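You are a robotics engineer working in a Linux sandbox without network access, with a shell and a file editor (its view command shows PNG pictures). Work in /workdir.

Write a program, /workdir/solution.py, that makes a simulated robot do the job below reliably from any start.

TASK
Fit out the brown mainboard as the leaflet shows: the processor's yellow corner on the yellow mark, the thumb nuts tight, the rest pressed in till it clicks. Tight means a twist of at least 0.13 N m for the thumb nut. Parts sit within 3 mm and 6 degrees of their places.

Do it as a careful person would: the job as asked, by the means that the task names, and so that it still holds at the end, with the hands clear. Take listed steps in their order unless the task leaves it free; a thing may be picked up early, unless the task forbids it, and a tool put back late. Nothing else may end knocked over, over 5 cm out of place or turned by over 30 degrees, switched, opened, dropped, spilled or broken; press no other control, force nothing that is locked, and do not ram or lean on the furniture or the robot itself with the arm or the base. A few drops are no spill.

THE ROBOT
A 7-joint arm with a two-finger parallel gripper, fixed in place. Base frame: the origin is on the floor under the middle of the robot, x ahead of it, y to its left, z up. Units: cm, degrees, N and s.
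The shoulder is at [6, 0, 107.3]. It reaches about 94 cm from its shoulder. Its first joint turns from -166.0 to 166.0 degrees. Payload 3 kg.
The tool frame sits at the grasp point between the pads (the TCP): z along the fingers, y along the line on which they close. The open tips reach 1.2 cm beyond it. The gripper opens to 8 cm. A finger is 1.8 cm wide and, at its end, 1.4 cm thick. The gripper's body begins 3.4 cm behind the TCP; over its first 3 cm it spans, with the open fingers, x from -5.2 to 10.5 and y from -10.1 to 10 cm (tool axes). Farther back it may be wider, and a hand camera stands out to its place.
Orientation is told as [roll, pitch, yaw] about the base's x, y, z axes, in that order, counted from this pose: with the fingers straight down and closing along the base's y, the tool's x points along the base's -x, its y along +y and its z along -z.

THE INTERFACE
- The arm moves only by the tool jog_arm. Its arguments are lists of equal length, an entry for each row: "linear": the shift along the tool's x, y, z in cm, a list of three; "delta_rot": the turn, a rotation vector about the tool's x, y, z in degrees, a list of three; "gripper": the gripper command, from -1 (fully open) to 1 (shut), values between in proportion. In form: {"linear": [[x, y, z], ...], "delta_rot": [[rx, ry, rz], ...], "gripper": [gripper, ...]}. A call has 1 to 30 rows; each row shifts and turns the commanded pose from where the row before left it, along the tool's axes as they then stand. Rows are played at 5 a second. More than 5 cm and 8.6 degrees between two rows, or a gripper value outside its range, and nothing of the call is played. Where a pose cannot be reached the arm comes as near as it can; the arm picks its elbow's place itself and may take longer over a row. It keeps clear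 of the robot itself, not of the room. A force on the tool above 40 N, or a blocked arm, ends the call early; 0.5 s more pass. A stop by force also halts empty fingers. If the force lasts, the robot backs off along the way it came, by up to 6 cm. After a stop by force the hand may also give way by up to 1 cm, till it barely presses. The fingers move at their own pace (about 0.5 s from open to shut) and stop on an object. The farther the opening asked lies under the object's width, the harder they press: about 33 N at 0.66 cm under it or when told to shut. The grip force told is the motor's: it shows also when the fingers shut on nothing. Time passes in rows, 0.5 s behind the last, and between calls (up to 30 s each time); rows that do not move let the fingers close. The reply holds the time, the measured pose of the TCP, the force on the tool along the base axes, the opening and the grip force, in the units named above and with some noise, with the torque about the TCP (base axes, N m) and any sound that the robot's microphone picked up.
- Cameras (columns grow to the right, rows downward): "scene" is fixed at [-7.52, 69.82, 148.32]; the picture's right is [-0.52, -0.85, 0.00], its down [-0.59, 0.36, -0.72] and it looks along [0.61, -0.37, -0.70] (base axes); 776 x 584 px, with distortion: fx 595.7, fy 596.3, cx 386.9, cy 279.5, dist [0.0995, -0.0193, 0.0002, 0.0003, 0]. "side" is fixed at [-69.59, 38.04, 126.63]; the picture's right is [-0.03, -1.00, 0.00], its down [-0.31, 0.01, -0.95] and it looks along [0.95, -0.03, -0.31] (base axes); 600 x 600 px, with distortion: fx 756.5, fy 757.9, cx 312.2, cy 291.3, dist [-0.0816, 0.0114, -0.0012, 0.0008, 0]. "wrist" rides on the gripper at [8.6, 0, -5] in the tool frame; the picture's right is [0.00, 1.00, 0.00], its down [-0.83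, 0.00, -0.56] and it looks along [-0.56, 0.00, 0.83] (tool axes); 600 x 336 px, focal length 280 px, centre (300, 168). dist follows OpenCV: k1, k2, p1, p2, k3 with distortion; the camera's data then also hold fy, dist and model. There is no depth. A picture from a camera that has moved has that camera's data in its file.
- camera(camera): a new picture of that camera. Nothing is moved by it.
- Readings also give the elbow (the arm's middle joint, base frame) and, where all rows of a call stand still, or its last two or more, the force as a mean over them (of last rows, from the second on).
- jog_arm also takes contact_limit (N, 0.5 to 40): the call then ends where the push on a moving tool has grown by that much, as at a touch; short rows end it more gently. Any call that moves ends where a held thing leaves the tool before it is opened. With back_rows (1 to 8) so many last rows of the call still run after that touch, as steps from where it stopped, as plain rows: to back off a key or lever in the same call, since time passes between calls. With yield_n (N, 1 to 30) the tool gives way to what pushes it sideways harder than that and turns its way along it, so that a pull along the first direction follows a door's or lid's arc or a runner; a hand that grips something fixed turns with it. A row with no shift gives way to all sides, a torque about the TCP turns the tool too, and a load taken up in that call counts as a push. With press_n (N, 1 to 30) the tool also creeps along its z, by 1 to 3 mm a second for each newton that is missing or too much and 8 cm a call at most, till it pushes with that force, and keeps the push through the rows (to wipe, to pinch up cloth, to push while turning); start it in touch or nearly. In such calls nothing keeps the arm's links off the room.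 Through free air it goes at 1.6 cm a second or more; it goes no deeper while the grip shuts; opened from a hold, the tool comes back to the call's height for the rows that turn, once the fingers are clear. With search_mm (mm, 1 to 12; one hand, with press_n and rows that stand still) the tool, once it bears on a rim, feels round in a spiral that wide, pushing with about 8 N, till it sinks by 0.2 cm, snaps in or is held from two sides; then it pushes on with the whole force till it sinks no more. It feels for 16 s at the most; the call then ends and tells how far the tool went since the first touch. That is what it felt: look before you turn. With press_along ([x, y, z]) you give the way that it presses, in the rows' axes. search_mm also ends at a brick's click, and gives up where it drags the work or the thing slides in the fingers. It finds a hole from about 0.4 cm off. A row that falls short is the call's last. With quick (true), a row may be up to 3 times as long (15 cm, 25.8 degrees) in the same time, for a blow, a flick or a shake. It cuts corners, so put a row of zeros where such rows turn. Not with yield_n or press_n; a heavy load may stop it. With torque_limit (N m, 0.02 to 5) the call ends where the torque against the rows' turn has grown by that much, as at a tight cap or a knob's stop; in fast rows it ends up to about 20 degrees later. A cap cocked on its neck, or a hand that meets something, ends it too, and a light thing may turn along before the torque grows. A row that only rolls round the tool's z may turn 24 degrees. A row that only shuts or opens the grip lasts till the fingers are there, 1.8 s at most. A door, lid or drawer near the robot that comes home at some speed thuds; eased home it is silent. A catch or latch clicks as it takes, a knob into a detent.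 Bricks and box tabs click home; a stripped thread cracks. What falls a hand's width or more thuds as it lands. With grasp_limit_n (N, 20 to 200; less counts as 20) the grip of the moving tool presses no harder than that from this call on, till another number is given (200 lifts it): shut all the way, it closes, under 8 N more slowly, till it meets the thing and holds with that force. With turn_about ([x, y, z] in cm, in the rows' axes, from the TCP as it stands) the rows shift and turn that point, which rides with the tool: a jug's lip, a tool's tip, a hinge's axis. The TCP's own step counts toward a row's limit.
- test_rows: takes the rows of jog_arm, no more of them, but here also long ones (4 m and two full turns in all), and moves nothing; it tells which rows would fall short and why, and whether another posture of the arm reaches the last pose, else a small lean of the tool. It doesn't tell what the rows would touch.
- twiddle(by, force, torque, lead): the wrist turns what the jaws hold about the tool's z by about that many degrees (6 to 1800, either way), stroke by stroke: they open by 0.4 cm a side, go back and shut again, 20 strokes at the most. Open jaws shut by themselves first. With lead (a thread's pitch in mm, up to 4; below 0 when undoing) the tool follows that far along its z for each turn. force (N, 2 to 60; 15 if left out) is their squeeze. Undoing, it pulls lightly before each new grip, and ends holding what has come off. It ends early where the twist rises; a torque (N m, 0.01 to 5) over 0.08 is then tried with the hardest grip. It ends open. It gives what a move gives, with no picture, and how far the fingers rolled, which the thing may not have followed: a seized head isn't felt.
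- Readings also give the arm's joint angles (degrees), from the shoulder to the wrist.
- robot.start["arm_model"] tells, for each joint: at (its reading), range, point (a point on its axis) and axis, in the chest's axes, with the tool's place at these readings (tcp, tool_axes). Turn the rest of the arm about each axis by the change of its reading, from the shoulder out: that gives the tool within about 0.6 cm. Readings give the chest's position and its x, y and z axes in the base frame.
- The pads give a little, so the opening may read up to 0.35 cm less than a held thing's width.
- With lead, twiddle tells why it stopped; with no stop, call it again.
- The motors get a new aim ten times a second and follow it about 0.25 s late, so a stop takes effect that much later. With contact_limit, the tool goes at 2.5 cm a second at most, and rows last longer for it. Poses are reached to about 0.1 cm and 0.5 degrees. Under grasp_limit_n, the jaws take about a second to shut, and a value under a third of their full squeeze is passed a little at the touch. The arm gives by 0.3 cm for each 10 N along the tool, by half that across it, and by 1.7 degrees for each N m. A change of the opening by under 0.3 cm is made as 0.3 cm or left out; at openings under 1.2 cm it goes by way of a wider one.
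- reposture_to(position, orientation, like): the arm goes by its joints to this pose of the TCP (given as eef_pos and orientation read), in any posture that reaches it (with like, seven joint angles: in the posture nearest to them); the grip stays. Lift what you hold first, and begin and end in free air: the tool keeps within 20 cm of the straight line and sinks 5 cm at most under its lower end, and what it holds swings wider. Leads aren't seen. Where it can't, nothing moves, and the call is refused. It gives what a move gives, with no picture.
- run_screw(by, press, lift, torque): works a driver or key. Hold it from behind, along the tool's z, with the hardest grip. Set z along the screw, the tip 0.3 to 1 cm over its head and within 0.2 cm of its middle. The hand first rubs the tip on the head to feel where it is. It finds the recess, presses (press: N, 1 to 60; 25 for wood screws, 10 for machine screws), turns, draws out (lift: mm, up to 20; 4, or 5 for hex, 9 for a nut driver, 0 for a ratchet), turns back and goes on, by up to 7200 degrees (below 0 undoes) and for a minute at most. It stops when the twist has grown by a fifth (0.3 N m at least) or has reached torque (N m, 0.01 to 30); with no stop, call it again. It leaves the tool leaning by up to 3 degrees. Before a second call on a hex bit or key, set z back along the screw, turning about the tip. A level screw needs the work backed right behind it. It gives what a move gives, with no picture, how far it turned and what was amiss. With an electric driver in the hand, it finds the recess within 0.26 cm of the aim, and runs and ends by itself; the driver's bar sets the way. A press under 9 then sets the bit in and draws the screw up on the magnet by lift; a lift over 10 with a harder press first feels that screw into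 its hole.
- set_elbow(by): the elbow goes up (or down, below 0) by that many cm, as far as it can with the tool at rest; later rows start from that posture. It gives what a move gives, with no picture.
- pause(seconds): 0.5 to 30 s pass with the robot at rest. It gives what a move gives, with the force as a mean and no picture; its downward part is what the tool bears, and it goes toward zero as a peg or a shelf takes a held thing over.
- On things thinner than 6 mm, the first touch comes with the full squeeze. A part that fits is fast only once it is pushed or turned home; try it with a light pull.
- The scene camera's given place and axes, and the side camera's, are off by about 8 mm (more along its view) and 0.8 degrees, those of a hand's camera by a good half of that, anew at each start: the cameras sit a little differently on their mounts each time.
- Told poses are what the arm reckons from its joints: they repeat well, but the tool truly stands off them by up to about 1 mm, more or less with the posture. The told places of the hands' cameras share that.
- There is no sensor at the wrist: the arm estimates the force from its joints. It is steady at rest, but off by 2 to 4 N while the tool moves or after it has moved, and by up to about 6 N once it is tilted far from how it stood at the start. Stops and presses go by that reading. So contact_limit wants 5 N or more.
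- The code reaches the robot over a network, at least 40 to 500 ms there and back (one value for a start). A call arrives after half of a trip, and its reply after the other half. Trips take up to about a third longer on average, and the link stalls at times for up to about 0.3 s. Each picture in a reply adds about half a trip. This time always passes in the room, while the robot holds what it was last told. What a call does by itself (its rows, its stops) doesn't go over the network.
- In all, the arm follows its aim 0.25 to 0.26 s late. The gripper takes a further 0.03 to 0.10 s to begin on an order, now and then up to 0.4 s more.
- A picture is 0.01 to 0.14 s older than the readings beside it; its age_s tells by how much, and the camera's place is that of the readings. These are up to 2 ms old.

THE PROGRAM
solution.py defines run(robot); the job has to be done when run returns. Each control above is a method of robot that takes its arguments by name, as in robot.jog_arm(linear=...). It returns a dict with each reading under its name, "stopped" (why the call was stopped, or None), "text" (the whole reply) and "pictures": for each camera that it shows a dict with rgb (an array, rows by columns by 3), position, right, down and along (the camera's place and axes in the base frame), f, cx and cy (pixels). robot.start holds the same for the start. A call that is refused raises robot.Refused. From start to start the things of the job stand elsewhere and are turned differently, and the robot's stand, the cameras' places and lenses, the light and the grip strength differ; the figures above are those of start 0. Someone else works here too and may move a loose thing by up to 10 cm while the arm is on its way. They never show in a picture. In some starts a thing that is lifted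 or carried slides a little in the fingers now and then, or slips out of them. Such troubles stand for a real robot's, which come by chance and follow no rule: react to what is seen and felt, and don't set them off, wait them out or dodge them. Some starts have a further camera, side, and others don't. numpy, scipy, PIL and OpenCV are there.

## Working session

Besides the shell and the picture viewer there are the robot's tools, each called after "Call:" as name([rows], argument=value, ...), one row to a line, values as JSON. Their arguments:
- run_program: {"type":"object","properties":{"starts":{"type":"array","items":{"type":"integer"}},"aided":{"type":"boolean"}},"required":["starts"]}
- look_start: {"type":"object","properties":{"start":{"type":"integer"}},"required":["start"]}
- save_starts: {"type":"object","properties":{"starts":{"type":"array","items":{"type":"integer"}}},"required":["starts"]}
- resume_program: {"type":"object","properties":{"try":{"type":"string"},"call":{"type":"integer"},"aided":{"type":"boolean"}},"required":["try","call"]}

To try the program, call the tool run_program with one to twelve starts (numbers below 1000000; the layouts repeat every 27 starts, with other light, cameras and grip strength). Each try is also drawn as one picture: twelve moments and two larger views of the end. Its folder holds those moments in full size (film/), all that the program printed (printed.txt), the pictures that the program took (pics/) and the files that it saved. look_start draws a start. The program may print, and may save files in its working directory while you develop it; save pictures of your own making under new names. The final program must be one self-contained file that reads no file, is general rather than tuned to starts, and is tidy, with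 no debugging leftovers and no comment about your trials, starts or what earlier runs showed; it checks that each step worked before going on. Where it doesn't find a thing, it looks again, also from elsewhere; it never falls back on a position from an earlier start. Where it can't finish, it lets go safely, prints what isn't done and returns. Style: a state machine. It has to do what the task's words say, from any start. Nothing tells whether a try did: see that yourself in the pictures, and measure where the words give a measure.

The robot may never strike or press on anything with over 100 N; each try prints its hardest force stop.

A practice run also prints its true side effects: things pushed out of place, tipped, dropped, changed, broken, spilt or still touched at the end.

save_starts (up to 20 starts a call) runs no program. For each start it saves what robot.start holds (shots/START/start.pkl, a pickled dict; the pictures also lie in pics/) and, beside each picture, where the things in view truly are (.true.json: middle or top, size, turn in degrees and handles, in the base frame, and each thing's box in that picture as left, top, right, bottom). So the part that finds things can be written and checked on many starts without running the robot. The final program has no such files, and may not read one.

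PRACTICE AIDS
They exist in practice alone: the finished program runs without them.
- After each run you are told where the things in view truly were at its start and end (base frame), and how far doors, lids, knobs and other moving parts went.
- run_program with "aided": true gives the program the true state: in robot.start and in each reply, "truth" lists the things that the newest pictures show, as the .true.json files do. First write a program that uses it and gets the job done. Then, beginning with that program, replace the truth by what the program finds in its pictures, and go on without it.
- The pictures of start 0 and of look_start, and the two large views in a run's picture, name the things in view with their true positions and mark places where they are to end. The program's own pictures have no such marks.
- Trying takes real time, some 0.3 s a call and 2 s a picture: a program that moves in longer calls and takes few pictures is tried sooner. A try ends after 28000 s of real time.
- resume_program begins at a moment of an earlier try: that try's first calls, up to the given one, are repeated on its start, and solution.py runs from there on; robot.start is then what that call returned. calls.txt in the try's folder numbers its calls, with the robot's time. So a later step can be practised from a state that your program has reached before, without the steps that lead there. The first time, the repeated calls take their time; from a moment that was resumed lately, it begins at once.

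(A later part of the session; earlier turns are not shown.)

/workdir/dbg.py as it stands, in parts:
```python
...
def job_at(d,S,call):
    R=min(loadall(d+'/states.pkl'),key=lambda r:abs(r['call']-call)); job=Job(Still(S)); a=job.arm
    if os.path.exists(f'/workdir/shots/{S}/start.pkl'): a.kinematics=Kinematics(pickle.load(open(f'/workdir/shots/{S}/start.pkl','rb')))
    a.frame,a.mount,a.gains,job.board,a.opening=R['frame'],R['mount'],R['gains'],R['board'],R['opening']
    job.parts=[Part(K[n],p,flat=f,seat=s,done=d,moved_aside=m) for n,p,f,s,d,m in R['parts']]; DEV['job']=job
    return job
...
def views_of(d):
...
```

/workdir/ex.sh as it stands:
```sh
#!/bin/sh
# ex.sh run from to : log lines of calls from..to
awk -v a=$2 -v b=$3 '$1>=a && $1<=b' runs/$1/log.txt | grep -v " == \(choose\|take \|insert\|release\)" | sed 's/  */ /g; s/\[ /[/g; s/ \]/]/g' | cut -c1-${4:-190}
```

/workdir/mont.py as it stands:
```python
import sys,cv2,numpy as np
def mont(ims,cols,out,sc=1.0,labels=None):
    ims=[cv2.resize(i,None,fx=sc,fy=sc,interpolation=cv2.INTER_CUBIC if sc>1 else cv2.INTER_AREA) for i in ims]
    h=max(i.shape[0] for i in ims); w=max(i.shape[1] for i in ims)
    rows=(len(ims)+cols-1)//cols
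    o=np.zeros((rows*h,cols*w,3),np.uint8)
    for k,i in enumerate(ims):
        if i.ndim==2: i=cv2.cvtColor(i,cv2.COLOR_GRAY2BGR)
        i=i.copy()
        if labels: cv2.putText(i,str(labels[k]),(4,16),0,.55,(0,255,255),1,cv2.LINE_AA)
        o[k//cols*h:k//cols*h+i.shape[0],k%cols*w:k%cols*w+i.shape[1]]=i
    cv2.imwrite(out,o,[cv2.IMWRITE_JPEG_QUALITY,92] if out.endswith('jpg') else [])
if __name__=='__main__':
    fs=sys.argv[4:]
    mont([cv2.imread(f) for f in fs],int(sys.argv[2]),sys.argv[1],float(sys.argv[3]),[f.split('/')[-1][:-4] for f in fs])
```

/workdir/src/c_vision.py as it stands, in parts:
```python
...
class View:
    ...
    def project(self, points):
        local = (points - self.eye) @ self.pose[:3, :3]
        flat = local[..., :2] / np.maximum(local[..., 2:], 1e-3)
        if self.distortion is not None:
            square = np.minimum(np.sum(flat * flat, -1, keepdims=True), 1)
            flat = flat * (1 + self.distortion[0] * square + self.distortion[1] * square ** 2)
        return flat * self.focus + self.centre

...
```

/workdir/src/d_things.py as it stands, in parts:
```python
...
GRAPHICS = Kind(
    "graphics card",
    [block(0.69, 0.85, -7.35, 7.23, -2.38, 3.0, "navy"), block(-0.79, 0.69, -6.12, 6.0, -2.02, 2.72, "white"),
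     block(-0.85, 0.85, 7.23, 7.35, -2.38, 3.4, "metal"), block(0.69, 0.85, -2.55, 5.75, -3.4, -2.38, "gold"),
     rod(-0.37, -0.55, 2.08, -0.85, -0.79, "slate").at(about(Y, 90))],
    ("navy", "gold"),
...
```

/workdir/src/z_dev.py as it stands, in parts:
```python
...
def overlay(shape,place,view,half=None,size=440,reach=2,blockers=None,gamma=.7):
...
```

Call:
run_program(starts=[27,39,28,29,34,40,42,44,45,49,51,53])

```text
start 27: the program ran to its end; ended at 220 s after 105 calls; force stops 0; side effects: mb vrm on the floor; picture: runs/016_start27/film.png
truly, at the start (base frame, cm): processor middle [67.2, 15.6, 74.4], turned -45.0 degrees; finned cooler middle [77.0, 22.4, 75.0], turned -43.0 degrees; thumb nut middle [68.2, 9.1, 75.3], turned 66.0 degrees; thumb nut middle [73.4, 2.6, 75.3], turned -101.0 degrees; thumb nut middle [86.5, 14.6, 75.3], turned -43.0 degrees; thumb nut middle [80.3, 1.7, 75.3], turned -45.0 degrees; orange fan middle [82.2, 7.8, 74.1], turned -127.0 degrees; memory stick middle [88.2, 21.1, 75.2], turned -45.0 degrees; memory stick middle [91.1, 23.9, 75.2], turned -45.0 degrees; graphics card middle [47.4, 50.0, 76.8], turned -45.0 degrees; network card middle [29.9, 54.2, 74.1], turned 143.0 degrees; blue drive middle [51.7, 62.7, 74.0], turned -135.0 degrees; square heat sink middle [38.7, 57.3, 74.1], turned 46.0 degrees; narrow heat sink middle [33.2, 67.2, 72.7], turned 130.0 degrees; coin cell middle [37.8, 44.2, 74.4], turned -45.0 degrees; brown mainboard middle [61.2, 35.0, 75.7], turned -45.0 degrees
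truly, at the end (base frame, cm): processor middle [66.3, 33.1, 75.5], turned -45.0 degrees; finned cooler middle [77.0, 22.4, 75.0], turned -43.0 degrees; thumb nut middle [68.2, 9.1, 75.3], turned 66.0 degrees; thumb nut middle [73.4, 2.6, 75.3], turned -101.0 degrees; thumb nut middle [86.5, 14.6, 75.3], turned -43.0 degrees; thumb nut middle [80.3, 1.7, 75.3], turned -45.0 degrees; orange fan middle [82.2, 7.8, 74.1], turned -127.0 degrees; memory stick middle [88.2, 21.1, 75.2], turned -45.0 degrees; memory stick middle [91.1, 23.9, 75.2], turned -45.0 degrees; graphics card middle [47.4, 50.0, 76.8], turned -45.0 degrees; network card middle [29.9, 54.2, 74.1], turned 143.0 degrees; blue drive middle [51.7, 62.7, 74.0], turned -135.0 degrees; square heat sink middle [49.9, 36.2, 75.7], turned -45.0 degrees; narrow heat sink middle [41.5, 22.5, 0.7], turned -90.0 degrees; coin cell middle [37.8, 44.2, 74.4], turned -45.0 degrees; brown mainboard middle [61.2, 35.1, 75.7], turned -45.0 degrees
Not done: narrow heat sink, coin cell, blue drive, finned cooler, thumb nut, thumb nut, thumb nut, thumb nut, orange fan, memory stick, memory stick, graphics card, network card
real 443 setbacks [('narrow heat sink', 8)]

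start 39: the program ran to its end; ended at 1091 s after 451 calls; force stops 1, the hardest at 40 N; side effects: none; picture: runs/016_start39/film.png
truly, at the start (base frame, cm): processor middle [60.1, 8.5, 74.4], turned -45.0 degrees; finned cooler middle [69.3, 12.7, 75.0], turned -45.0 degrees; thumb nut middle [80.3, 10.7, 75.3], turned 120.0 degrees; thumb nut middle [67.8, 2.6, 75.3], turned -157.0 degrees; thumb nut middle [66.5, -5.7, 75.3], turned 111.0 degrees; thumb nut middle [86.1, 4.0, 75.3], turned -114.0 degrees; orange fan middle [77.8, 4.2, 74.1], turned -45.0 degrees; memory stick middle [81.2, 14.0, 75.2], turned -45.0 degrees; memory stick middle [84.0, 16.8, 75.2], turned -45.0 degrees; graphics card middle [43.7, 48.0, 75.5], turned 135.0 degrees; network card middle [45.4, 55.6, 74.1], turned 172.0 degrees; blue drive middle [32.9, 59.5, 74.0], turned -153.0 degrees; square heat sink middle [24.8, 51.3, 74.1], turned -141.0 degrees; narrow heat sink middle [23.4, 38.4, 74.4], turned -38.0 degrees; coin cell middle [30.8, 37.1, 74.4], turned -45.0 degrees; brown mainboard middle [54.1, 27.9, 75.7], turned -45.0 degrees
truly, at the end (base frame, cm): processor middle [59.1, 25.8, 75.5], turned -45.0 degrees; finned cooler middle [59.2, 25.8, 77.3], turned -45.0 degrees; thumb nut middle [64.7, 25.8, 78.1], turned 85.0 degrees; thumb nut middle [59.1, 20.3, 78.1], turned -161.0 degrees; thumb nut middle [59.2, 31.3, 78.1], turned 122.0 degrees; thumb nut middle [53.7, 25.8, 78.1], turned -30.0 degrees; orange fan middle [59.2, 25.8, 79.0], turned -45.0 degrees; memory stick middle [52.9, 20.8, 76.8], turned -45.0 degrees; memory stick middle [51.1, 19.0, 76.8], turned -45.0 degrees; graphics card middle [52.0, 34.5, 78.4],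 turned -45.0 degrees; network card middle [51.4, 41.3, 77.8], turned -45.0 degrees; blue drive middle [54.5, 31.6, 75.6], turned -45.0 degrees; square heat sink middle [42.8, 29.0, 75.7], turned -46.0 degrees; narrow heat sink middle [63.4, 21.5, 76.0], turned -45.0 degrees; coin cell middle [45.4, 25.5, 76.0], turned -45.0 degrees; brown mainboard middle [54.1, 27.8, 75.7], turned -45.0 degrees
The board is fitted out.
real 1817 setbacks [('orange fan', 1), ('graphics card', 1)]

start 28: the program ran to its end; ended at 392 s after 163 calls; force stops 0; side effects: none; picture: runs/016_start28/film.png
truly, at the start (base frame, cm): processor middle [63.6, 12.0, 74.4], turned -45.0 degrees; finned cooler middle [72.8, 16.3, 75.0], turned -45.0 degrees; thumb nut middle [68.0, 4.5, 75.3], turned -54.0 degrees; thumb nut middle [82.0, 28.0, 75.3], turned -102.0 degrees; thumb nut middle [71.3, -0.4, 75.3], turned -166.0 degrees; thumb nut middle [80.0, -3.1, 75.3], turned -55.0 degrees; orange fan middle [80.9, 6.4, 74.1], turned -18.0 degrees; memory stick middle [84.7, 17.5, 75.2], turned -45.0 degrees; memory stick middle [87.5, 20.4, 75.2], turned -45.0 degrees; graphics card middle [49.3, 52.0, 75.6], turned -33.0 degrees; network card middle [40.1, 65.3, 74.1], turned 163.0 degrees; blue drive middle [24.0, 54.2, 74.0], turned -130.0 degrees; square heat sink middle [27.9, 57.4, 74.1], turned -122.0 degrees; narrow heat sink middle [47.8, 56.3, 74.4], turned 169.0 degrees; coin cell middle [34.3, 40.7, 74.4], turned -45.0 degrees; brown mainboard middle [57.6, 31.5, 75.7], turned -45.0 degrees
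truly, at the end (base frame, cm): processor middle [62.7, 29.5, 75.5], turned -45.0 degrees; finned cooler middle [72.8, 16.3, 75.0], turned -45.0 degrees; thumb nut middle [68.0, 4.5, 75.3], turned -54.0 degrees; thumb nut middle [82.0, 28.0, 75.3], turned -102.0 degrees; thumb nut middle [71.4, -0.3, 75.3], turned -165.0 degrees; thumb nut middle [80.0, -3.1, 75.3], turned -55.0 degrees; orange fan middle [80.9, 6.4, 74.1], turned -18.0 degrees; memory stick middle [84.7, 17.5, 75.2], turned -45.0 degrees; memory stick middle [87.5, 20.4, 75.2], turned -45.0 degrees; graphics card middle [49.2, 52.3, 75.6], turned -34.0 degrees; network card middle [40.1, 65.3, 74.1], turned 163.0 degrees; blue drive middle [24.0, 54.2, 74.0], turned -130.0 degrees; square heat sink middle [46.3, 32.6, 75.7], turned -45.0 degrees; narrow heat sink middle [47.7, 56.4, 74.4], turned 168.0 degrees; coin cell middle [34.3, 40.7, 74.4], turned -45.0 degrees; mainboard leaflet middle [73.1, 55.7, 85.7], turned -46.0 degrees
Not done: narrow heat sink, coin cell, blue drive, finned cooler, thumb nut, thumb nut, thumb nut, thumb nut, orange fan, memory stick, memory stick, graphics card, network card
real 642 setbacks [('narrow heat sink', 8)]

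start 29: the program ran to its end; ended at 966 s after 408 calls; force stops 0; side effects: none; picture: runs/016_start29/film.png
truly, at the start (base frame, cm): processor middle [53.0, 15.6, 74.4], turned -45.0 degrees; finned cooler middle [62.2, 19.8, 75.0], turned -45.0 degrees; thumb nut middle [53.9, 8.0, 75.3], turned 165.0 degrees; thumb nut middle [65.8, 26.4, 75.3], turned -114.0 degrees; thumb nut middle [62.2, 0.9, 75.3], turned 16.0 degrees; thumb nut middle [76.5, 9.4, 75.3], turned 110.0 degrees; orange fan middle [67.2, 10.6, 74.1], turned -167.0 degrees; memory stick middle [74.1, 21.1, 75.2], turned -45.0 degrees; memory stick middle [76.9, 23.9, 75.2], turned -45.0 degrees; graphics card middle [33.3, 50.0, 76.8], turned -45.0 degrees; network card middle [25.6, 49.5, 74.1], turned -48.0 degrees; blue drive middle [32.9, 67.0, 74.0], turned 9.0 degrees; square heat sink middle [16.5, 60.7, 74.1], turned -100.0 degrees; narrow heat sink middle [19.0, 67.9, 72.7], turned 103.0 degrees; coin cell middle [23.7, 44.2, 74.4], turned -45.0 degrees; brown mainboard middle [47.0, 35.0, 75.7], turned -45.0 degrees
truly, at the end (base frame, cm): processor middle [52.1, 32.9, 75.5], turned -45.0 degrees; finned cooler middle [52.1, 32.9, 77.3], turned -46.0 degrees; thumb nut middle [52.1, 38.4, 78.1], turned 163.0 degrees; thumb nut middle [57.6, 32.8, 78.1], turned -161.0 degrees; thumb nut middle [52.1, 27.3, 78.1], turned 21.0 degrees; thumb nut middle [46.6, 32.9, 78.1], turned 70.0 degrees; orange fan middle [52.1, 32.9, 79.0], turned -136.0 degrees; memory stick middle [45.8, 27.8, 76.9], turned -45.0 degrees; memory stick middle [44.1, 26.0, 76.8], turned -45.0 degrees; graphics card middle [44.9, 41.5, 78.4], turned -45.0 degrees; network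 card middle [44.3, 48.3, 77.8], turned -45.0 degrees; blue drive middle [47.5, 38.7, 75.6], turned -45.0 degrees; square heat sink middle [35.7, 36.1, 75.7], turned -45.0 degrees; narrow heat sink middle [56.3, 28.6, 76.0], turned 135.0 degrees; coin cell middle [38.4, 32.5, 76.0], turned -45.0 degrees; mainboard leaflet middle [62.9, 58.5, 85.7], turned -46.0 degrees
The board is fitted out.
real 1671 setbacks [('narrow heat sink', 1)]

start 34: the program ran to its end; ended at 1186 s after 543 calls; force stops 0; side effects: none; picture: runs/016_start34/film.png
truly, at the start (base frame, cm): processor middle [63.6, 19.1, 74.4], turned -45.0 degrees; finned cooler middle [72.8, 23.4, 75.0], turned -45.0 degrees; thumb nut middle [75.0, 5.1, 75.3], turned 92.0 degrees; thumb nut middle [69.6, 6.8, 75.3], turned -59.0 degrees; thumb nut middle [74.0, 12.0, 75.3], turned 103.0 degrees; thumb nut middle [52.1, 22.9, 75.3], turned -99.0 degrees; orange fan middle [81.6, 18.0, 74.1], turned 64.0 degrees; memory stick middle [84.7, 24.6, 75.2], turned -45.0 degrees; memory stick middle [87.5, 27.5, 75.2], turned -45.0 degrees; graphics card middle [46.0, 57.6, 75.4], turned 135.0 degrees; network card middle [23.0, 59.1, 74.1], turned -53.0 degrees; blue drive middle [33.0, 69.5, 74.0], turned 138.0 degrees; square heat sink middle [26.6, 63.9, 74.1], turned 139.0 degrees; narrow heat sink middle [39.2, 74.9, 74.4], turned 55.0 degrees; coin cell middle [34.3, 47.7, 74.4], turned -45.0 degrees
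truly, at the end (base frame, cm): processor middle [62.7, 36.4, 75.5], turned -45.0 degrees; finned cooler middle [62.8, 36.4, 77.3], turned -45.0 degrees; thumb nut middle [68.2, 36.4, 78.1], turned 65.0 degrees; thumb nut middle [62.6, 30.9, 78.1], turned -58.0 degrees; thumb nut middle [62.7, 41.9, 78.1], turned 100.0 degrees; thumb nut middle [57.2, 36.5, 78.1], turned -155.0 degrees; orange fan middle [62.8, 36.4, 79.0], turned 45.0 degrees; memory stick middle [54.6, 29.5, 76.8], turned -45.0 degrees; memory stick middle [56.4, 31.4, 76.9], turned -45.0 degrees; graphics card middle [55.5, 45.1, 78.4], turned -45.0 degrees; network card middle [55.0, 51.9, 77.8], turned -45.0 degrees; blue drive middle [58.1, 42.3, 75.6], turned -45.0 degrees; square heat sink middle [46.3, 39.6, 75.7], turned 135.0 degrees; narrow heat sink middle [66.9, 32.1, 76.0], turned 134.0 degrees; coin cell middle [49.0, 36.1, 75.9], turned -45.0 degrees; brown mainboard middle [57.6, 38.4, 75.7], turned -45.0 degrees
The board is fitted out.
real 2059 setbacks [('square heat sink', 1), ('memory stick', 1)]

start 40: the program ran to its end; ended at 1002 s after 465 calls; force stops 0; side effects: none; picture: runs/016_start40/film.png
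truly, at the start (base frame, cm): processor middle [56.6, 26.2, 74.4], turned -45.0 degrees; finned cooler middle [65.7, 30.4, 75.0], turned -45.0 degrees; thumb nut middle [57.8, 21.4, 75.3], turned -42.0 degrees; thumb nut middle [61.6, 15.8, 75.3], turned -99.0 degrees; thumb nut middle [61.8, 23.2, 75.3], turned 69.0 degrees; thumb nut middle [71.9, 12.3, 75.3], turned -4.0 degrees; orange fan middle [74.2, 21.9, 74.1], turned -45.0 degrees; memory stick middle [77.6, 31.7, 75.2], turned -45.0 degrees; memory stick middle [80.5, 34.5, 75.2], turned -45.0 degrees; graphics card middle [36.8, 60.6, 76.8], turned -45.0 degrees; network card middle [34.9, 68.0, 74.7], turned 120.0 degrees; blue drive middle [20.8, 57.1, 74.0], turned -80.0 degrees; square heat sink middle [27.8, 62.6, 74.1], turned 41.0 degrees; narrow heat sink middle [24.0, 67.3, 74.4], turned -108.0 degrees; coin cell middle [27.2, 54.8, 74.4], turned -45.0 degrees; brown mainboard middle [50.5, 45.6, 75.7], turned -45.0 degrees
truly, at the end (base frame, cm): processor middle [55.6, 43.6, 75.5], turned -45.0 degrees; finned cooler middle [55.7, 43.5, 77.3], turned -46.0 degrees; thumb nut middle [55.7, 49.1, 78.1], turned -44.0 degrees; thumb nut middle [55.7, 38.1, 78.1], turned -95.0 degrees; thumb nut middle [61.2, 43.6, 78.1], turned 16.0 degrees; thumb nut middle [50.2, 43.6, 78.1], turned -42.0 degrees; orange fan middle [55.7, 43.5, 79.0], turned -45.0 degrees; memory stick middle [47.6, 36.7, 76.8], turned -45.0 degrees; memory stick middle [49.4, 38.5, 76.8], turned -45.0 degrees; graphics card middle [48.4, 52.2, 78.4], turned -45.0 degrees; network card middle [47.9, 59.0, 77.8], turned -45.0 degrees; blue drive middle [51.0, 49.4, 75.6], turned -45.0 degrees; square heat sink middle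 [39.3, 46.7, 75.7], turned 135.0 degrees; narrow heat sink middle [59.9, 39.3, 76.0], turned 135.0 degrees; coin cell middle [41.9, 43.2, 75.9], turned -45.0 degrees; brown mainboard middle [50.6, 45.6, 75.7], turned -45.0 degrees
The board is fitted out.
real 1838 setbacks [('coin cell', 1), ('thumb nut', 1), ('network card', 1)]

start 42: the program ran to its end; ended at 1100 s after 511 calls; force stops 0; side effects: none; picture: runs/016_start42/film.png
truly, at the start (base frame, cm): processor middle [60.1, 8.5, 74.4], turned -45.0 degrees; finned cooler middle [69.3, 12.7, 75.0], turned -45.0 degrees; thumb nut middle [75.1, -1.6, 75.3], turned 10.0 degrees; thumb nut middle [65.5, 4.2, 75.3], turned -163.0 degrees; thumb nut middle [71.9, 19.9, 75.3], turned -152.0 degrees; thumb nut middle [64.0, -3.2, 75.3], turned 49.0 degrees; orange fan middle [80.4, 4.0, 74.1], turned 169.0 degrees; memory stick middle [81.2, 14.0, 75.2], turned -45.0 degrees; memory stick middle [84.0, 16.8, 75.2], turned -45.0 degrees; graphics card middle [41.7, 45.1, 76.8], turned 128.0 degrees; network card middle [42.0, 53.6, 74.1], turned 58.0 degrees; blue drive middle [36.1, 63.0, 74.0], turned -132.0 degrees; square heat sink middle [28.1, 41.6, 74.1], turned 46.0 degrees; narrow heat sink middle [20.8, 46.4, 74.4], turned 86.0 degrees; coin cell middle [30.8, 37.1, 74.4], turned -45.0 degrees; brown mainboard middle [54.1, 27.9, 75.7], turned -45.0 degrees
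truly, at the end (base frame, cm): processor middle [59.1, 25.8, 75.5], turned -46.0 degrees; finned cooler middle [59.1, 25.8, 77.3], turned -46.0 degrees; thumb nut middle [53.6, 25.8, 78.1], turned 120.0 degrees; thumb nut middle [59.1, 20.2, 78.1], turned -175.0 degrees; thumb nut middle [64.6, 25.7, 78.1], turned 154.0 degrees; thumb nut middle [59.2, 31.3, 78.1], turned 57.0 degrees; orange fan middle [59.1, 25.8, 79.0], turned 135.0 degrees; memory stick middle [52.8, 20.7, 76.8], turned -46.0 degrees; memory stick middle [51.1, 19.0, 76.8], turned -46.0 degrees; graphics card middle [51.9, 34.5, 78.4], turned -45.0 degrees; network card middle [51.4, 41.3, 77.8], turned -45.0 degrees; blue drive middle [54.5, 31.6, 75.6], turned -45.0 degrees; square heat sink middle [42.8, 29.1, 75.7], turned -46.0 degrees; narrow heat sink middle [63.3, 21.5, 76.0], turned 134.0 degrees; coin cell middle [45.4, 25.5, 75.9], turned -45.0 degrees; mainboard leaflet middle [69.3, 51.4, 85.7], turned -46.0 degrees
The board is fitted out.
real 1912 setbacks [('thumb nut', 2), ('graphics card', 3)]

start 44: the program ran to its end; ended at 214 s after 103 calls; force stops 0; side effects: mb vrm on the floor; picture: runs/016_start44/film.png
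truly, at the start (base frame, cm): processor middle [63.6, 5.0, 74.4], turned -45.0 degrees; finned cooler middle [72.8, 9.2, 75.0], turned -45.0 degrees; thumb nut middle [68.2, 1.3, 75.3], turned -2.0 degrees; thumb nut middle [56.8, 4.5, 75.3], turned -14.0 degrees; thumb nut middle [53.2, 7.9, 75.3], turned -4.0 degrees; thumb nut middle [92.1, 2.2, 75.3], turned -99.0 degrees; orange fan middle [84.2, 1.5, 74.1], turned 58.0 degrees; memory stick middle [84.7, 10.5, 75.2], turned -45.0 degrees; memory stick middle [87.5, 13.3, 75.2], turned -45.0 degrees; graphics card middle [44.2, 41.4, 76.9], turned 102.0 degrees; network card middle [25.0, 46.2, 74.1], turned -125.0 degrees; blue drive middle [39.5, 55.9, 74.0], turned -74.0 degrees; square heat sink middle [30.3, 52.0, 74.1], turned 80.0 degrees; narrow heat sink middle [35.9, 62.3, 73.1], turned -150.0 degrees; coin cell middle [34.3, 33.6, 74.4], turned -45.0 degrees
truly, at the end (base frame, cm): processor middle [62.7, 22.4, 75.5], turned -45.0 degrees; finned cooler middle [72.8, 9.2, 75.0], turned -45.0 degrees; thumb nut middle [68.2, 1.3, 75.3], turned -2.0 degrees; thumb nut middle [56.8, 4.5, 75.3], turned -14.0 degrees; thumb nut middle [53.2, 7.9, 75.3], turned -4.0 degrees; thumb nut middle [92.1, 2.2, 75.3], turned -99.0 degrees; orange fan middle [84.2, 1.5, 74.1], turned 57.0 degrees; memory stick middle [84.7, 10.5, 75.2], turned -45.0 degrees; memory stick middle [87.5, 13.3, 75.2], turned -45.0 degrees; graphics card middle [44.2, 41.4, 76.9], turned 103.0 degrees; network card middle [25.0, 46.3, 74.1], turned -125.0 degrees; blue drive middle [39.5, 55.9, 74.0], turned -74.0 degrees; square heat sink middle [46.3, 25.5, 75.7], turned 135.0 degrees; narrow heat sink middle [25.8, -30.6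, 0.7], turned 12.0 degrees; coin cell middle [34.3, 33.6, 74.4], turned -45.0 degrees; brown mainboard middle [57.6, 24.4, 75.7], turned -45.0 degrees
Not done: narrow heat sink, coin cell, blue drive, finned cooler, thumb nut, thumb nut, thumb nut, thumb nut, orange fan, memory stick, memory stick, graphics card, network card
real 459 setbacks [('narrow heat sink', 8)]

start 45: the program ran to its end; ended at 755 s after 287 calls; force stops 1, the hardest at 40 N; side effects: none; picture: runs/016_start45/film.png
truly, at the start (base frame, cm): processor middle [67.2, 8.5, 74.4], turned -45.0 degrees; finned cooler middle [76.4, 12.7, 75.0], turned -45.0 degrees; thumb nut middle [75.7, -4.2, 75.3], turned 85.0 degrees; thumb nut middle [81.0, 22.4, 75.3], turned -88.0 degrees; thumb nut middle [79.8, -1.0, 75.3], turned -144.0 degrees; thumb nut middle [89.4, -4.3, 73.5], turned -11.0 degrees; orange fan middle [86.2, 9.1, 74.1], turned 47.0 degrees; memory stick middle [88.2, 14.0, 75.2], turned -45.0 degrees; memory stick middle [91.1, 16.8, 75.2], turned -45.0 degrees; graphics card middle [47.4, 42.9, 76.8], turned -45.0 degrees; network card middle [43.9, 54.4, 74.1], turned -93.0 degrees; blue drive middle [30.3, 45.8, 74.0], turned 47.0 degrees; square heat sink middle [38.8, 44.5, 74.1], turned 140.0 degrees; narrow heat sink middle [31.5, 37.0, 74.4], turned 60.0 degrees; coin cell middle [37.8, 37.1, 74.4], turned -45.0 degrees
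truly, at the end (base frame, cm): processor middle [66.3, 25.9, 75.5], turned -45.0 degrees; finned cooler middle [66.4, 25.9, 77.3], turned -45.0 degrees; thumb nut middle [66.3, 31.4, 78.1], turned 85.0 degrees; thumb nut middle [60.8, 25.9, 78.1], turned -124.0 degrees; thumb nut middle [66.3, 20.3, 78.1], turned -160.0 degrees; thumb nut middle [89.4, -4.3, 73.5], turned -11.0 degrees; orange fan middle [76.8, 13.8, 74.1], turned 15.0 degrees; memory stick middle [88.3, 14.0, 75.2], turned -45.0 degrees; memory stick middle [91.1, 16.8, 75.2], turned -45.0 degrees; graphics card middle [47.5, 42.9, 76.8], turned -45.0 degrees; network card middle [43.9, 54.4, 74.1], turned -93.0 degrees; blue drive middle [61.7, 31.7, 75.6], turned -45.0 degrees; square heat sink middle [49.9, 29.0, 75.7], turned -45.0 degrees; narrow heat sink middle [70.6, 21.6, 76.0], turned 135.0 degrees; coin cell middle [52.6, 25.4, 76.0], turned -45.0 degrees; brown mainboard middle [61.2, 27.8, 75.7], turned -45.0 degrees
Not done: thumb nut, orange fan, memory stick, memory stick, graphics card, network card
real 1516 setbacks [('thumb nut', 3), ('orange fan', 1)]

start 49: the program ran to its end; ended at 1000 s after 438 calls; force stops 0; side effects: none; picture: runs/016_start49/film.png
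truly, at the start (base frame, cm): processor middle [60.1, 8.5, 74.4], turned -45.0 degrees; finned cooler middle [72.0, 13.0, 75.0], turned 125.0 degrees; thumb nut middle [77.2, 25.9, 75.3], turned 167.0 degrees; thumb nut middle [61.9, 0.3, 75.3], turned 84.0 degrees; thumb nut middle [68.8, 1.9, 75.3], turned 52.0 degrees; thumb nut middle [75.8, -9.0, 73.9], turned 111.0 degrees; orange fan middle [79.3, 3.5, 74.1], turned 170.0 degrees; memory stick middle [81.2, 14.0, 75.2], turned -45.0 degrees; memory stick middle [84.0, 16.9, 75.2], turned -45.0 degrees; graphics card middle [33.9, 36.6, 75.3], turned -56.0 degrees; network card middle [25.7, 51.5, 74.1], turned 8.0 degrees; blue drive middle [38.7, 62.2, 74.0], turned -161.0 degrees; square heat sink middle [33.5, 57.0, 74.1], turned -123.0 degrees; narrow heat sink middle [30.5, 64.1, 73.2], turned -53.0 degrees; coin cell middle [30.7, 37.2, 74.4], turned -45.0 degrees
truly, at the end (base frame, cm): processor middle [59.1, 25.8, 75.5], turned -45.0 degrees; finned cooler middle [59.2, 25.8, 77.3], turned 135.0 degrees; thumb nut middle [64.7, 25.7, 78.1], turned 112.0 degrees; thumb nut middle [59.2, 31.3, 78.1], turned 88.0 degrees; thumb nut middle [59.1, 20.2, 78.1], turned 50.0 degrees; thumb nut middle [53.6, 25.8, 78.1], turned 94.0 degrees; orange fan middle [59.2, 25.8, 79.0], turned 135.0 degrees; memory stick middle [52.9, 20.7, 76.8], turned -45.0 degrees; memory stick middle [51.1, 18.9, 76.8], turned -45.0 degrees; graphics card middle [51.9, 34.4, 78.4], turned -45.0 degrees; network card middle [51.4, 41.2, 77.8], turned -45.0 degrees; blue drive middle [54.5, 31.6, 75.6], turned -45.0 degrees; square heat sink middle [42.8, 29.0, 75.7], turned -45.0 degrees; narrow heat sink middle [63.4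, 21.5, 76.0], turned -46.0 degrees; coin cell middle [45.4, 25.4, 76.0], turned -45.0 degrees; mainboard leaflet middle [69.9, 51.9, 85.7], turned -46.0 degrees
The board is fitted out.
real 1741 setbacks [('coin cell', 1)]

start 51: the program ran to its end; ended at 1368 s after 638 calls; force stops 0; side effects: none; picture: runs/016_start51/film.png
truly, at the start (base frame, cm): processor middle [63.6, 19.1, 74.4], turned -45.0 degrees; finned cooler middle [72.8, 23.3, 75.0], turned -45.0 degrees; thumb nut middle [53.9, 21.1, 75.3], turned 59.0 degrees; thumb nut middle [75.6, 10.1, 75.3], turned -90.0 degrees; thumb nut middle [72.5, 5.7, 75.3], turned 65.0 degrees; thumb nut middle [87.5, 12.0, 75.3], turned 69.0 degrees; orange fan middle [79.3, 15.4, 74.1], turned 53.0 degrees; memory stick middle [84.7, 24.6, 75.2], turned -45.0 degrees; memory stick middle [87.5, 27.4, 75.2], turned -45.0 degrees; graphics card middle [36.4, 47.6, 75.6], turned -53.0 degrees; network card middle [41.6, 65.5, 73.9], turned 162.0 degrees; blue drive middle [25.4, 65.1, 73.8], turned 99.0 degrees; square heat sink middle [27.9, 52.2, 74.1], turned -102.0 degrees; narrow heat sink middle [38.5, 73.4, 74.4], turned -30.0 degrees; coin cell middle [34.2, 47.8, 74.4], turned -45.0 degrees; brown mainboard middle [57.6, 38.5, 75.7], turned -45.0 degrees
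truly, at the end (base frame, cm): processor middle [62.7, 36.4, 75.5], turned -45.0 degrees; finned cooler middle [62.8, 36.5, 77.3], turned -45.0 degrees; thumb nut middle [62.7, 42.0, 78.1], turned 45.0 degrees; thumb nut middle [57.2, 36.5, 78.1], turned -124.0 degrees; thumb nut middle [62.7, 30.9, 78.1], turned 68.0 degrees; thumb nut middle [68.2, 36.4, 78.1], turned 56.0 degrees; orange fan middle [62.8, 36.5, 79.0], turned 44.0 degrees; memory stick middle [54.6, 29.6, 76.9], turned -45.0 degrees; memory stick middle [56.4, 31.4, 76.9], turned -45.0 degrees; graphics card middle [55.5, 45.1, 78.4], turned -45.0 degrees; network card middle [55.0, 51.9, 77.8], turned -45.0 degrees; blue drive middle [58.1, 42.3, 75.6], turned -46.0 degrees; square heat sink middle [46.3, 39.7, 75.7], turned -45.0 degrees; narrow heat sink middle [66.9, 32.2, 76.0], turned -46.0 degrees; coin cell middle [49.0, 36.1, 76.0], turned -45.0 degrees; brown mainboard middle [57.6, 38.5, 75.7], turned -45.0 degrees
The board is fitted out.
real 2244 setbacks [('coin cell', 2), ('finned cooler', 2), ('graphics card', 2)]

start 53: the program ran to its end; ended at 906 s after 408 calls; force stops 0; side effects: none; picture: runs/016_start53/film.png
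truly, at the start (base frame, cm): processor middle [56.6, 19.1, 74.4], turned -45.0 degrees; finned cooler middle [65.8, 23.3, 75.0], turned -45.0 degrees; thumb nut middle [69.5, 34.0, 75.3], turned 139.0 degrees; thumb nut middle [56.6, 11.4, 75.3], turned -142.0 degrees; thumb nut middle [61.2, 9.9, 75.3], turned 16.0 degrees; thumb nut middle [70.4, 0.5, 75.3], turned 132.0 degrees; orange fan middle [70.1, 11.0, 74.1], turned -110.0 degrees; memory stick middle [77.6, 24.6, 75.2], turned -45.0 degrees; memory stick middle [80.5, 27.4, 75.2], turned -45.0 degrees; graphics card middle [31.8, 47.9, 74.2], turned -95.0 degrees; network card middle [22.6, 65.7, 74.1], turned 97.0 degrees; blue drive middle [34.6, 71.3, 74.0], turned 28.0 degrees; square heat sink middle [17.6, 57.8, 74.1], turned -31.0 degrees; narrow heat sink middle [38.6, 61.9, 74.4], turned -163.0 degrees; coin cell middle [27.2, 47.7, 74.4], turned -45.0 degrees; brown mainboard middle [50.6, 38.5, 75.7], turned -45.0 degrees
truly, at the end (base frame, cm): processor middle [55.6, 36.4, 75.5], turned -45.0 degrees; finned cooler middle [55.6, 36.5, 77.3], turned -45.0 degrees; thumb nut middle [50.1, 36.4, 78.1], turned 122.0 degrees; thumb nut middle [55.7, 41.9, 78.1], turned -146.0 degrees; thumb nut middle [55.6, 30.9, 78.1], turned 25.0 degrees; thumb nut middle [61.2, 36.4, 78.1], turned 100.0 degrees; orange fan middle [55.6, 36.5, 79.0], turned -135.0 degrees; memory stick middle [49.4, 31.4, 76.8], turned -45.0 degrees; memory stick middle [47.6, 29.6, 76.8], turned -45.0 degrees; graphics card middle [48.4, 45.0, 78.4], turned -45.0 degrees; network card middle [47.9, 51.8, 77.8], turned -45.0 degrees; blue drive middle [51.0, 42.2, 75.6], turned -45.0 degrees; square heat sink middle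 [39.3, 39.6, 75.7], turned -45.0 degrees; narrow heat sink middle [59.9, 32.1, 76.0], turned 134.0 degrees; coin cell middle [41.9, 36.0, 76.1], turned -46.0 degrees; mainboard leaflet middle [66.5, 62.4, 85.7], turned -45.0 degrees
The board is fitted out.
real 1635 setbacks []
```

```bash
cd /workdir; sh ex.sh 016_start27 62 110 200 | head -24; echo; sh ex.sh 016_start44 58 110 200 | head -26
```

```text
63 t147 pushed [-0.01 -0.05 -0.01]r[0.3 0.1 -0.1] [-0.71 -7.07 22.3] True
68 t153 plan narrow heat sink cost 16.3 roll 0 w 4.6 at [-0.84 0. -0.] lean 0 yaw 84 -> spot [-37. 9. -0.9] lean 0 yaw -60
68 t153 == approach narrow heat sink
70 t160 #24 hover [sup 0.93 col 0.69 m 1.91 flat at [-42.5 3.1 -2.3] up [1. 0. 0.]] d [0.01 0.03 0.01]r[0. -0. -0.3]
70 t160 hover2 [sup 0.92 col 0.71 m 2.21 flat at [-42.6 3.1 -2.3] up [1. 0. 0.]] d [0.01 0.02 0.01]r[-0. -0. -0.2]
74 t169 shut 4.51 4.60 [0.28 0.71 1.3] [0.01 0.01 0.]r[-0.2 -0.2 -0.4]
75 t171 == carry narrow heat sink
77 t177 #25 in hand [sup 0.99 n 59 at [-37.06 8.96 0.6]] d [-0.1 -0.04 0.05]r[0. -0.1 0.] 0 0.99 4.51
77 t177 == take_back narrow heat sink
77 t177 == carry narrow heat sink
77 t177 travel failed True out of reach [-42.45 3.08 -1.57]r[0.1 -0.4 173.1] [-36.97 9. 1.38]r[-47.4 173.6 0.3] [64.9, 63.4, -4.1, 64.4, 4.6, 52.1, 74.8]
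79 t184 travel failed True out of reach [-42.45 3.08 -1.57]r[0.1 -0.4 173.1] [-5.12 -22.81 30.01]r[157.6 -86.8 -0.4] [32.3, -20.8, 0.0, 143.8, 0.3, 57.0, -45.2]
80 t184 #26 in hand [sup 0.99 n 59 at [-5.08 -22.91 29.21]] d [0.02 -0.02 -0.]r[0.1 0. 0.] 0 0.99 4.51
81 t185 == carry narrow heat sink
81 t185 travel failed True out of reach [-42.42 3.08 -1.57]r[-0. -0.4 173.1] [-5.12 -22.77 32.01]r[157.6 -86.9 0.2] [32.2, -22.0, 0.2, 141.7, 0.0, 60.4, -44.8]
82 t187 travel failed True out of reach [-42.42 3.08 -1.57]r[-0. -0.4 173.1] [-5.14 -22.74 30.]r[157.6 -86.9 0.2] [32.2, -20.7, 0.3, 143.7, 0.0, 57.1, -44.8]
83 t187 #27 in hand [sup 0.96 n 59 at [-5.05 -22.9 29.26]] d [0.01 -0. 0.]r[0.1 0. 0.] 0 0.96 4.51
84 t189 == take_back narrow heat sink
84 t189 == carry narrow heat sink
84 t189 travel failed True out of reach [-42.41 3.07 -1.57]r[-0.1 -0.4 173.1] [-5.12 -22.83 31.99]r[157.6 -86.9 0.2] [32.1, -22.0, 0.3, 141.8, 0.0, 60.3, -44.9]
85 t190 travel failed True out of reach [-42.41 3.07 -1.57]r[-0.1 -0.4 173.1] [-5.11 -22.8 30.04]r[157.6 -86.9 0.2] [32.1, -20.7, 0.3, 143.7, 0.0, 57.1, -44.9]
86 t190 #28 in hand [sup 0.96 n 59 at [-5.05 -22.9 29.25]] d [-0. 0. -0.]r[0.1 0. 0.] 0 0.96 4.51
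87 t192 == take_back narrow heat sink
87 t192 == carry narrow heat sink

62 t145 pushed [-0.02 -0.02 -0.02]r[-0.3 0.1 -0.2] [0.94 -4.17 20.8] True
66 t150 plan narrow heat sink cost 18.3 roll 0 w 4.6 at [-0.82 0. -0.11] lean 8 yaw 92 -> spot [-31. -13. -0.9] lean 8 yaw -30
66 t150 == approach narrow heat sink
68 t157 #24 hover [sup 0.68 col 0.68 m 1.68 flat at [-42.6 11.4 -2.3] up [1. -0. 0.]] d [-0.22 -0.2 -0.]r[0. 0. -0.4]
68 t157 hover2 [sup 0.92 col 0.77 m 2.00 FREE at [-42.2 11.4 -1.8] up [1. -0. 0.]] d [0.2 -0.26 0.49]r[0.5 -1. -0.6]
72 t166 shut 4.53 4.60 [0.01 -2.4 6.] [0.04 -0.01 -0.13]r[0.3 -0.1 -0.4]
73 t168 == carry narrow heat sink
75 t173 #25 in hand [sup 0.99 n 64 at [-31.25 -13.38 0.91]] d [-0.18 -0.35 0.29]r[4. -2.6 0.2] 1 0.67 4.53
75 t173 == take_back narrow heat sink
75 t173 == carry narrow heat sink
75 t173 travel failed True out of reach [-42.11 11.43 -1.4]r[18.9 0.2 -177.7] [-31.04 -12.95 1.56]r[87.5 -150. 6.5] [48.8, 21.8, 10.4, 145.6, 2.6, 18.8, 40.8]
77 t179 travel failed True out of reach [-42.11 11.43 -1.4]r[18.9 0.2 -177.7] [-4.99 -14.26 29.99]r[-152. 96. -0.2] [24.9, -21.0, 0.4, 143.9, -0.1, 56.9, -44.9]
78 t179 #26 in hand [sup 0.97 n 64 at [-4.86 -14.63 29.29]] d [0.01 -0.02 -0.]r[0.1 -0.1 0.1] 0 0.97 4.53
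79 t181 == carry narrow heat sink
79 t181 travel failed True out of reach [-42.09 11.44 -1.4]r[18.9 0.4 -177.6] [-5.13 -14.28 32.02]r[-152.1 96. -0.3] [24.9, -22.3, 0.4, 142.0, -0.1, 60.2, -44.9]
80 t182 travel failed True out of reach [-42.09 11.44 -1.4]r[18.9 0.4 -177.6] [-5.1 -14.25 29.98]r[-152. 96. -0.2] [24.9, -20.9, 0.4, 143.9, -0.1, 56.8, -44.9]
81 t182 #27 in hand [sup 0.97 n 64 at [-4.86 -14.62 29.26]] d [0. -0. 0.]r[0. -0. 0.] 0 0.97 4.53
82 t184 == take_back narrow heat sink
82 t184 == carry narrow heat sink
82 t184 travel failed True out of reach [-42.09 11.44 -1.4]r[18.9 0.4 -177.6] [-5.06 -14.31 31.97]r[-152.1 96. -0.3] [24.9, -22.2, 0.5, 142.0, 0.0, 60.1, -44.9]
83 t186 travel failed True out of reach [-42.09 11.44 -1.4]r[18.9 0.4 -177.6] [-5.07 -14.2 29.97]r[-152.1 96. -0.1] [24.9, -20.8, 0.5, 143.8, 0.0, 56.8, -44.9]
84 t186 #28 in hand [sup 0.98 n 64 at [-4.85 -14.57 29.28]] d [0. -0. 0.]r[0. -0.1 0.] 0 0.98 4.53
85 t187 == take_back narrow heat sink
85 t187 == carry narrow heat sink
85 t187 travel failed True out of reach [-42.08 11.43 -1.4]r[18.9 0.6 -177.5] [-5.06 -14.25 32.02]r[-152.1 96. -0.3] [24.8, -22.1, 0.5, 141.9, 0.0, 60.1, -44.9]
86 t189 travel failed True out of reach [-42.08 11.43 -1.4]r[18.9 0.6 -177.5] [-5.04 -14.23 30.01]r[-152. 96. -0.2] [24.8, -20.8, 0.6, 143.9, 0.0, 56.8, -44.9]
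```

```bash
cd /workdir && sh ex.sh 016_start28 60 110 200 | head -22; echo; sh ex.sh 016_start45 230 290 200 | grep -v "sits\|twiddle\|board" | tail -32; python mont.py view/m.jpg 4 0.75 runs/016_start27/o02[45].jpg runs/016_start44/o02[45].jpg runs/016_start28/o02[4-7].jpg
```

```text
60 t156 lowered [0.02 0.07 0.08]r[0.1 0.2 -0.1] [0.78 0.5 0.6] False
65 t162 pushed [0.02 0.04 -0.03]r[0.2 0.2 -0.1] [0.3 -3.82 22.6] True
69 t168 plan narrow heat sink cost 0.1 roll 0 w 1.4 at [0. 0. 0.66] lean 0 yaw 35 -> seat [11. 2.2 1.] lean 0 yaw 0
69 t168 == approach narrow heat sink
71 t171 #26 hover [sup 0.40 col -0.48 m 0.52 flat UNSURE at [-24.7 10.6 -0.6] up [0. 0. 1.]] d [-0.22 0.09 0.01]r[0. 0. -1.5]
71 t171 == search narrow heat sink
78 t187 #27 sight [sup 0.64 col 0.51 m 1.70 flat at [-24.6 10.5 -0.6] up [0. 0. 1.]] narrow heat sink
82 t196 #28 sight [sup 0.66 col 0.51 m 1.90 flat at [-24.6 10.5 -0.6] up [0. 0. 1.]] narrow heat sink
82 t196 plan narrow heat sink cost 0.1 roll 0 w 1.4 at [0. 0. 0.66] lean 0 yaw 34 -> seat [11. 2.2 1.] lean 0 yaw 0
82 t196 == approach narrow heat sink
84 t202 #29 hover [sup 0.39 col -0.39 m 0.58 flat UNSURE at [-24.7 10.6 -0.6] up [0. 0. 1.]] d [-0.07 0.01 0.01]r[0. 0. -0.2]
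84 t202 == search narrow heat sink
91 t218 #30 sight [sup 0.65 col 0.52 m 1.72 flat at [-24.6 10.5 -0.7] up [0. 0. 1.]] narrow heat sink
95 t227 #31 sight [sup 0.56 col 0.50 m 1.79 flat at [-24.6 10.6 -0.7] up [0. 0. 1.]] narrow heat sink
95 t227 plan narrow heat sink cost 0.1 roll 0 w 1.4 at [0. 0. 0.66] lean 0 yaw 34 -> seat [11. 2.2 1.] lean 0 yaw 0
95 t227 == approach narrow heat sink
97 t233 #32 hover [sup 0.37 col -0.42 m 0.54 flat UNSURE at [-24.7 10.6 -0.7] up [0. 0. 1.]] d [-0.11 0.03 0.01]r[0. 0. -0.5]
97 t233 == search narrow heat sink
104 t249 #33 sight [sup 0.65 col 0.51 m 1.71 flat at [-24.6 10.5 -0.7] up [0. 0. 1.]] narrow heat sink
108 t258 #34 sight [sup 0.54 col 0.50 m 1.78 flat at [-24.6 10.6 -0.7] up [0. 0. 1.]] narrow heat sink
108 t258 plan narrow heat sink cost 0.1 roll 0 w 1.4 at [0. 0. 0.66] lean 0 yaw 34 -> seat [11. 2.2 1.] lean 0 yaw 0
108 t258 == approach narrow heat sink

231 t516 lowered [0.01 -0.04 0.49]r[-0.1 -0.1 0.1] [0.21 -0.21 -1.6] False
233 t518 pushed [0.01 -0.04 0.49]r[-0.1 -0.1 0.1] [-0.42 -2.83 4.9] False
236 t521 == tighten thumb nut
251 t601 !! stopped: the twist at the wrist rose to the torque asked for
254 t603 == examine thumb nut
258 t609 #59 sight [sup 0.88 col 0.85 m 1.96 FREE at [42.7 -2.7 -1.5] up [0.1 -0.8 0.6]] thumb nut
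258 t609 plan thumb nut NONE
258 t609 == make_room thumb nut
258 t609 plan thumb nut NONE
258 t609 plan orange fan cost 8.8 roll 0 w 5.8 at [0. -0.97 0.93] lean 8 yaw 2 -> spot [21. -1. -0.9] lean 7 yaw -30
258 t609 == approach orange fan
260 t644 #60 hover [sup 0.34 col -0.61 m 0.60 flat UNSURE at [31. 4.7 -0.9] up [-0. -0. 1.]] d [-0.02 0.24 0.02]r[0.1 0. -1.7]
260 t644 == search orange fan
267 t659 #61 sight [sup 0.96 col 0.44 m 2.05 flat at [35.2 -0.4 -0.9] up [-0. -0. 1.]] orange fan
271 t671 #62 sight [sup 0.94 col 0.46 m 2.25 flat at [35.2 -0.4 -0.9] up [-0. -0. 1.]] orange fan
271 t671 plan thumb nut NONE
271 t671 == make_room thumb nut
271 t671 plan thumb nut NONE
271 t671 plan orange fan cost 8.1 roll 0 w 5.8 at [0. -0.55 0.94] lean 7 yaw 1 -> spot [21. 1. -0.9] lean 7 yaw -30
271 t671 == approach orange fan
273 t705 #63 hover [sup 0.96 col 0.48 m 1.89 flat at [35.2 -0.4 -0.9] up [-0. -0. 1.]] d [0.02 0.01 0.]r[0.1 0.1 0.1]
273 t705 hover2 [sup 0.95 col 0.47 m 2.27 flat at [35.2 -0.4 -0.9] up [-0. -0. 1.]] d [0.01 0.01 -0.01]r[0.1 -0. 0.]
277 t714 shut 5.70 5.80 [1.98 -1.84 0.] [-0.03 -0.06 -0.06]r[0.2 -0.1 -0.3]
278 t715 == carry orange fan
280 t717 #64 in hand [sup 0.85 n 130 at [21.09 1.07 0.6]] d [0.05 0.01 0.01]r[0.1 -0. 0.1] 0 0.85 5.70
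280 t717 == set_down orange fan
283 t721 lowered [-0. 0.06 0.]r[-0.3 0.1 0.1] [0.85 -0.99 -1.7] False
286 t724 plan thumb nut NONE
286 t724 == make_room thumb nut
286 t724 plan thumb nut NONE
286 t724 == give_up thumb nut
```

View /workdir/view/m.jpg

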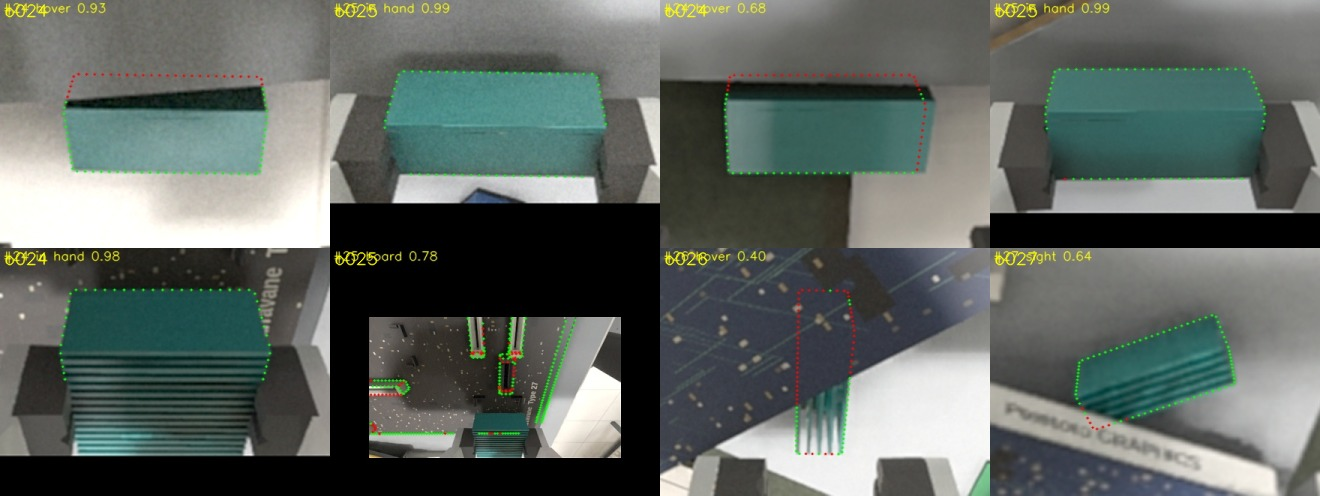

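```bash
cd /workdir && grep "sight.*graphics" runs/016_start28/log.txt | cut -c1-150; python - <<'E'
from dbg import *
d='runs/016_start28'; V=views_of(d); job=job_at(d,28,69); g=[p for p in job.parts if p.kind is GRAPHICS][0]; n=job.parts[2]; print(g.pose,g.flat)
ims=[overlay(GRAPHICS.shape,g.pose,V[c],size=440) for c in V if c in (23,25,27,71,74,76)]; print(len(ims),list(V)[6:22])
while len(ims)<6: ims.append(ims[0]*0)
cv2.imwrite('view/m.jpg',np.vstack([np.hstack(ims[:3]),np.hstack(ims[3:6])]))
E
```

```text
27 t59 #8 sight [sup 0.41 col 0.23 m 1.43 flat UNSURE at [-20.2   7.5  -0.8] up [ 1. -0. -0.]] graphics card
27 t59 #16 sight [sup 0.39 col 0.24 m 1.28 FREE UNSURE at [-16.5   1.4   1.1] up [0.  0.1 1. ]] graphics card
31 t97 #17 sight [sup 0.22 col 0.22 m 1.31 flat UNSURE at [-13.9   6.8   0.9] up [-1.  0.  0.]] graphics card
None TrueTraceback (most recent call last):
  File "<stdin>", line 3, in <module>
  File "solution.py", line 1983, in overlay
    c=view.project(apply(place,shape.corners)); c=np.clip(c,-20,view.size+20); mid=(c.min(0)+c.max(0))/2
                   ~~~~~^^^^^^^^^^^^^^^^^^^^^
  File "solution.py", line 55, in apply
    return np.asarray(points, float) @ t[:3, :3].T + t[:3, 3]
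                                       ~^^^^^^^^
TypeError: 'NoneType' object is not subscriptable
```

View /workdir/view/m.jpg

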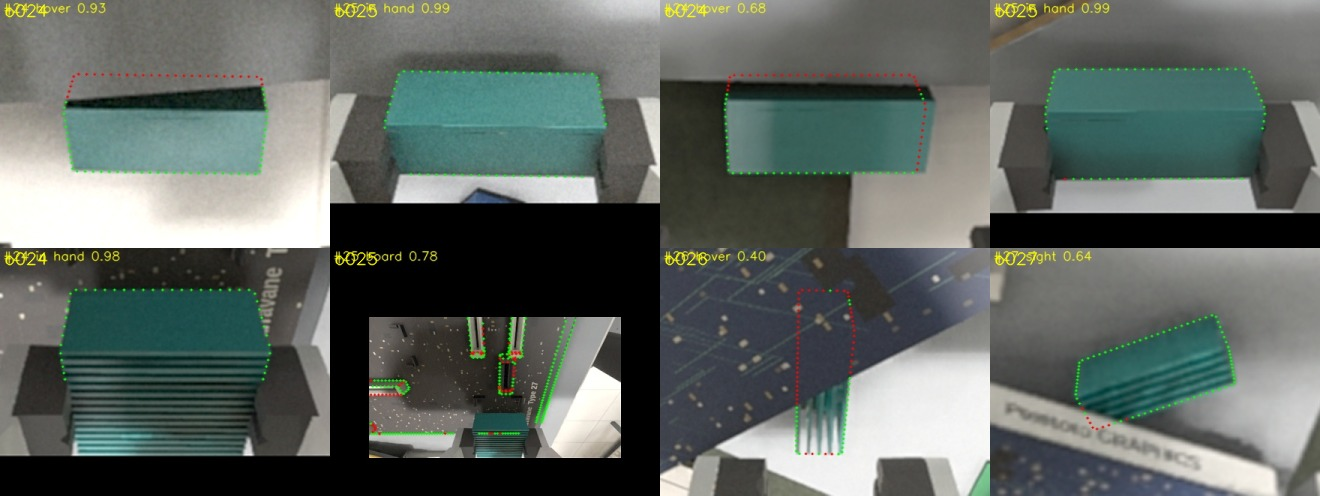

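```bash
cd /workdir && python - <<'E'
from dbg import *
d='runs/016_start28'; V=views_of(d)
def crop(v,p,half=11):
    c=v.project(np.array(p)); h=half*280/np.linalg.norm(v.eye-p); sc=220/h; A=np.array([[sc,0,220-sc*c[0]],[0,sc,165-sc*c[1]]])
    return cv2.warpAffine((255*np.clip(v.image/200,0,1)**.7).astype(np.uint8)[:,:,::-1],A,(440,330),flags=cv2.INTER_CUBIC)
ims=[crop(V[c],[-20.4,8.6,.6]) for c in (23,25,27,29,31,74)]
cv2.imwrite('view/m.jpg',np.vstack([np.hstack(ims[:3]),np.hstack(ims[3:6])]))
E
```

```text
Traceback (most recent call last):
  File "<stdin>", line 6, in <module>
KeyError: 74
```

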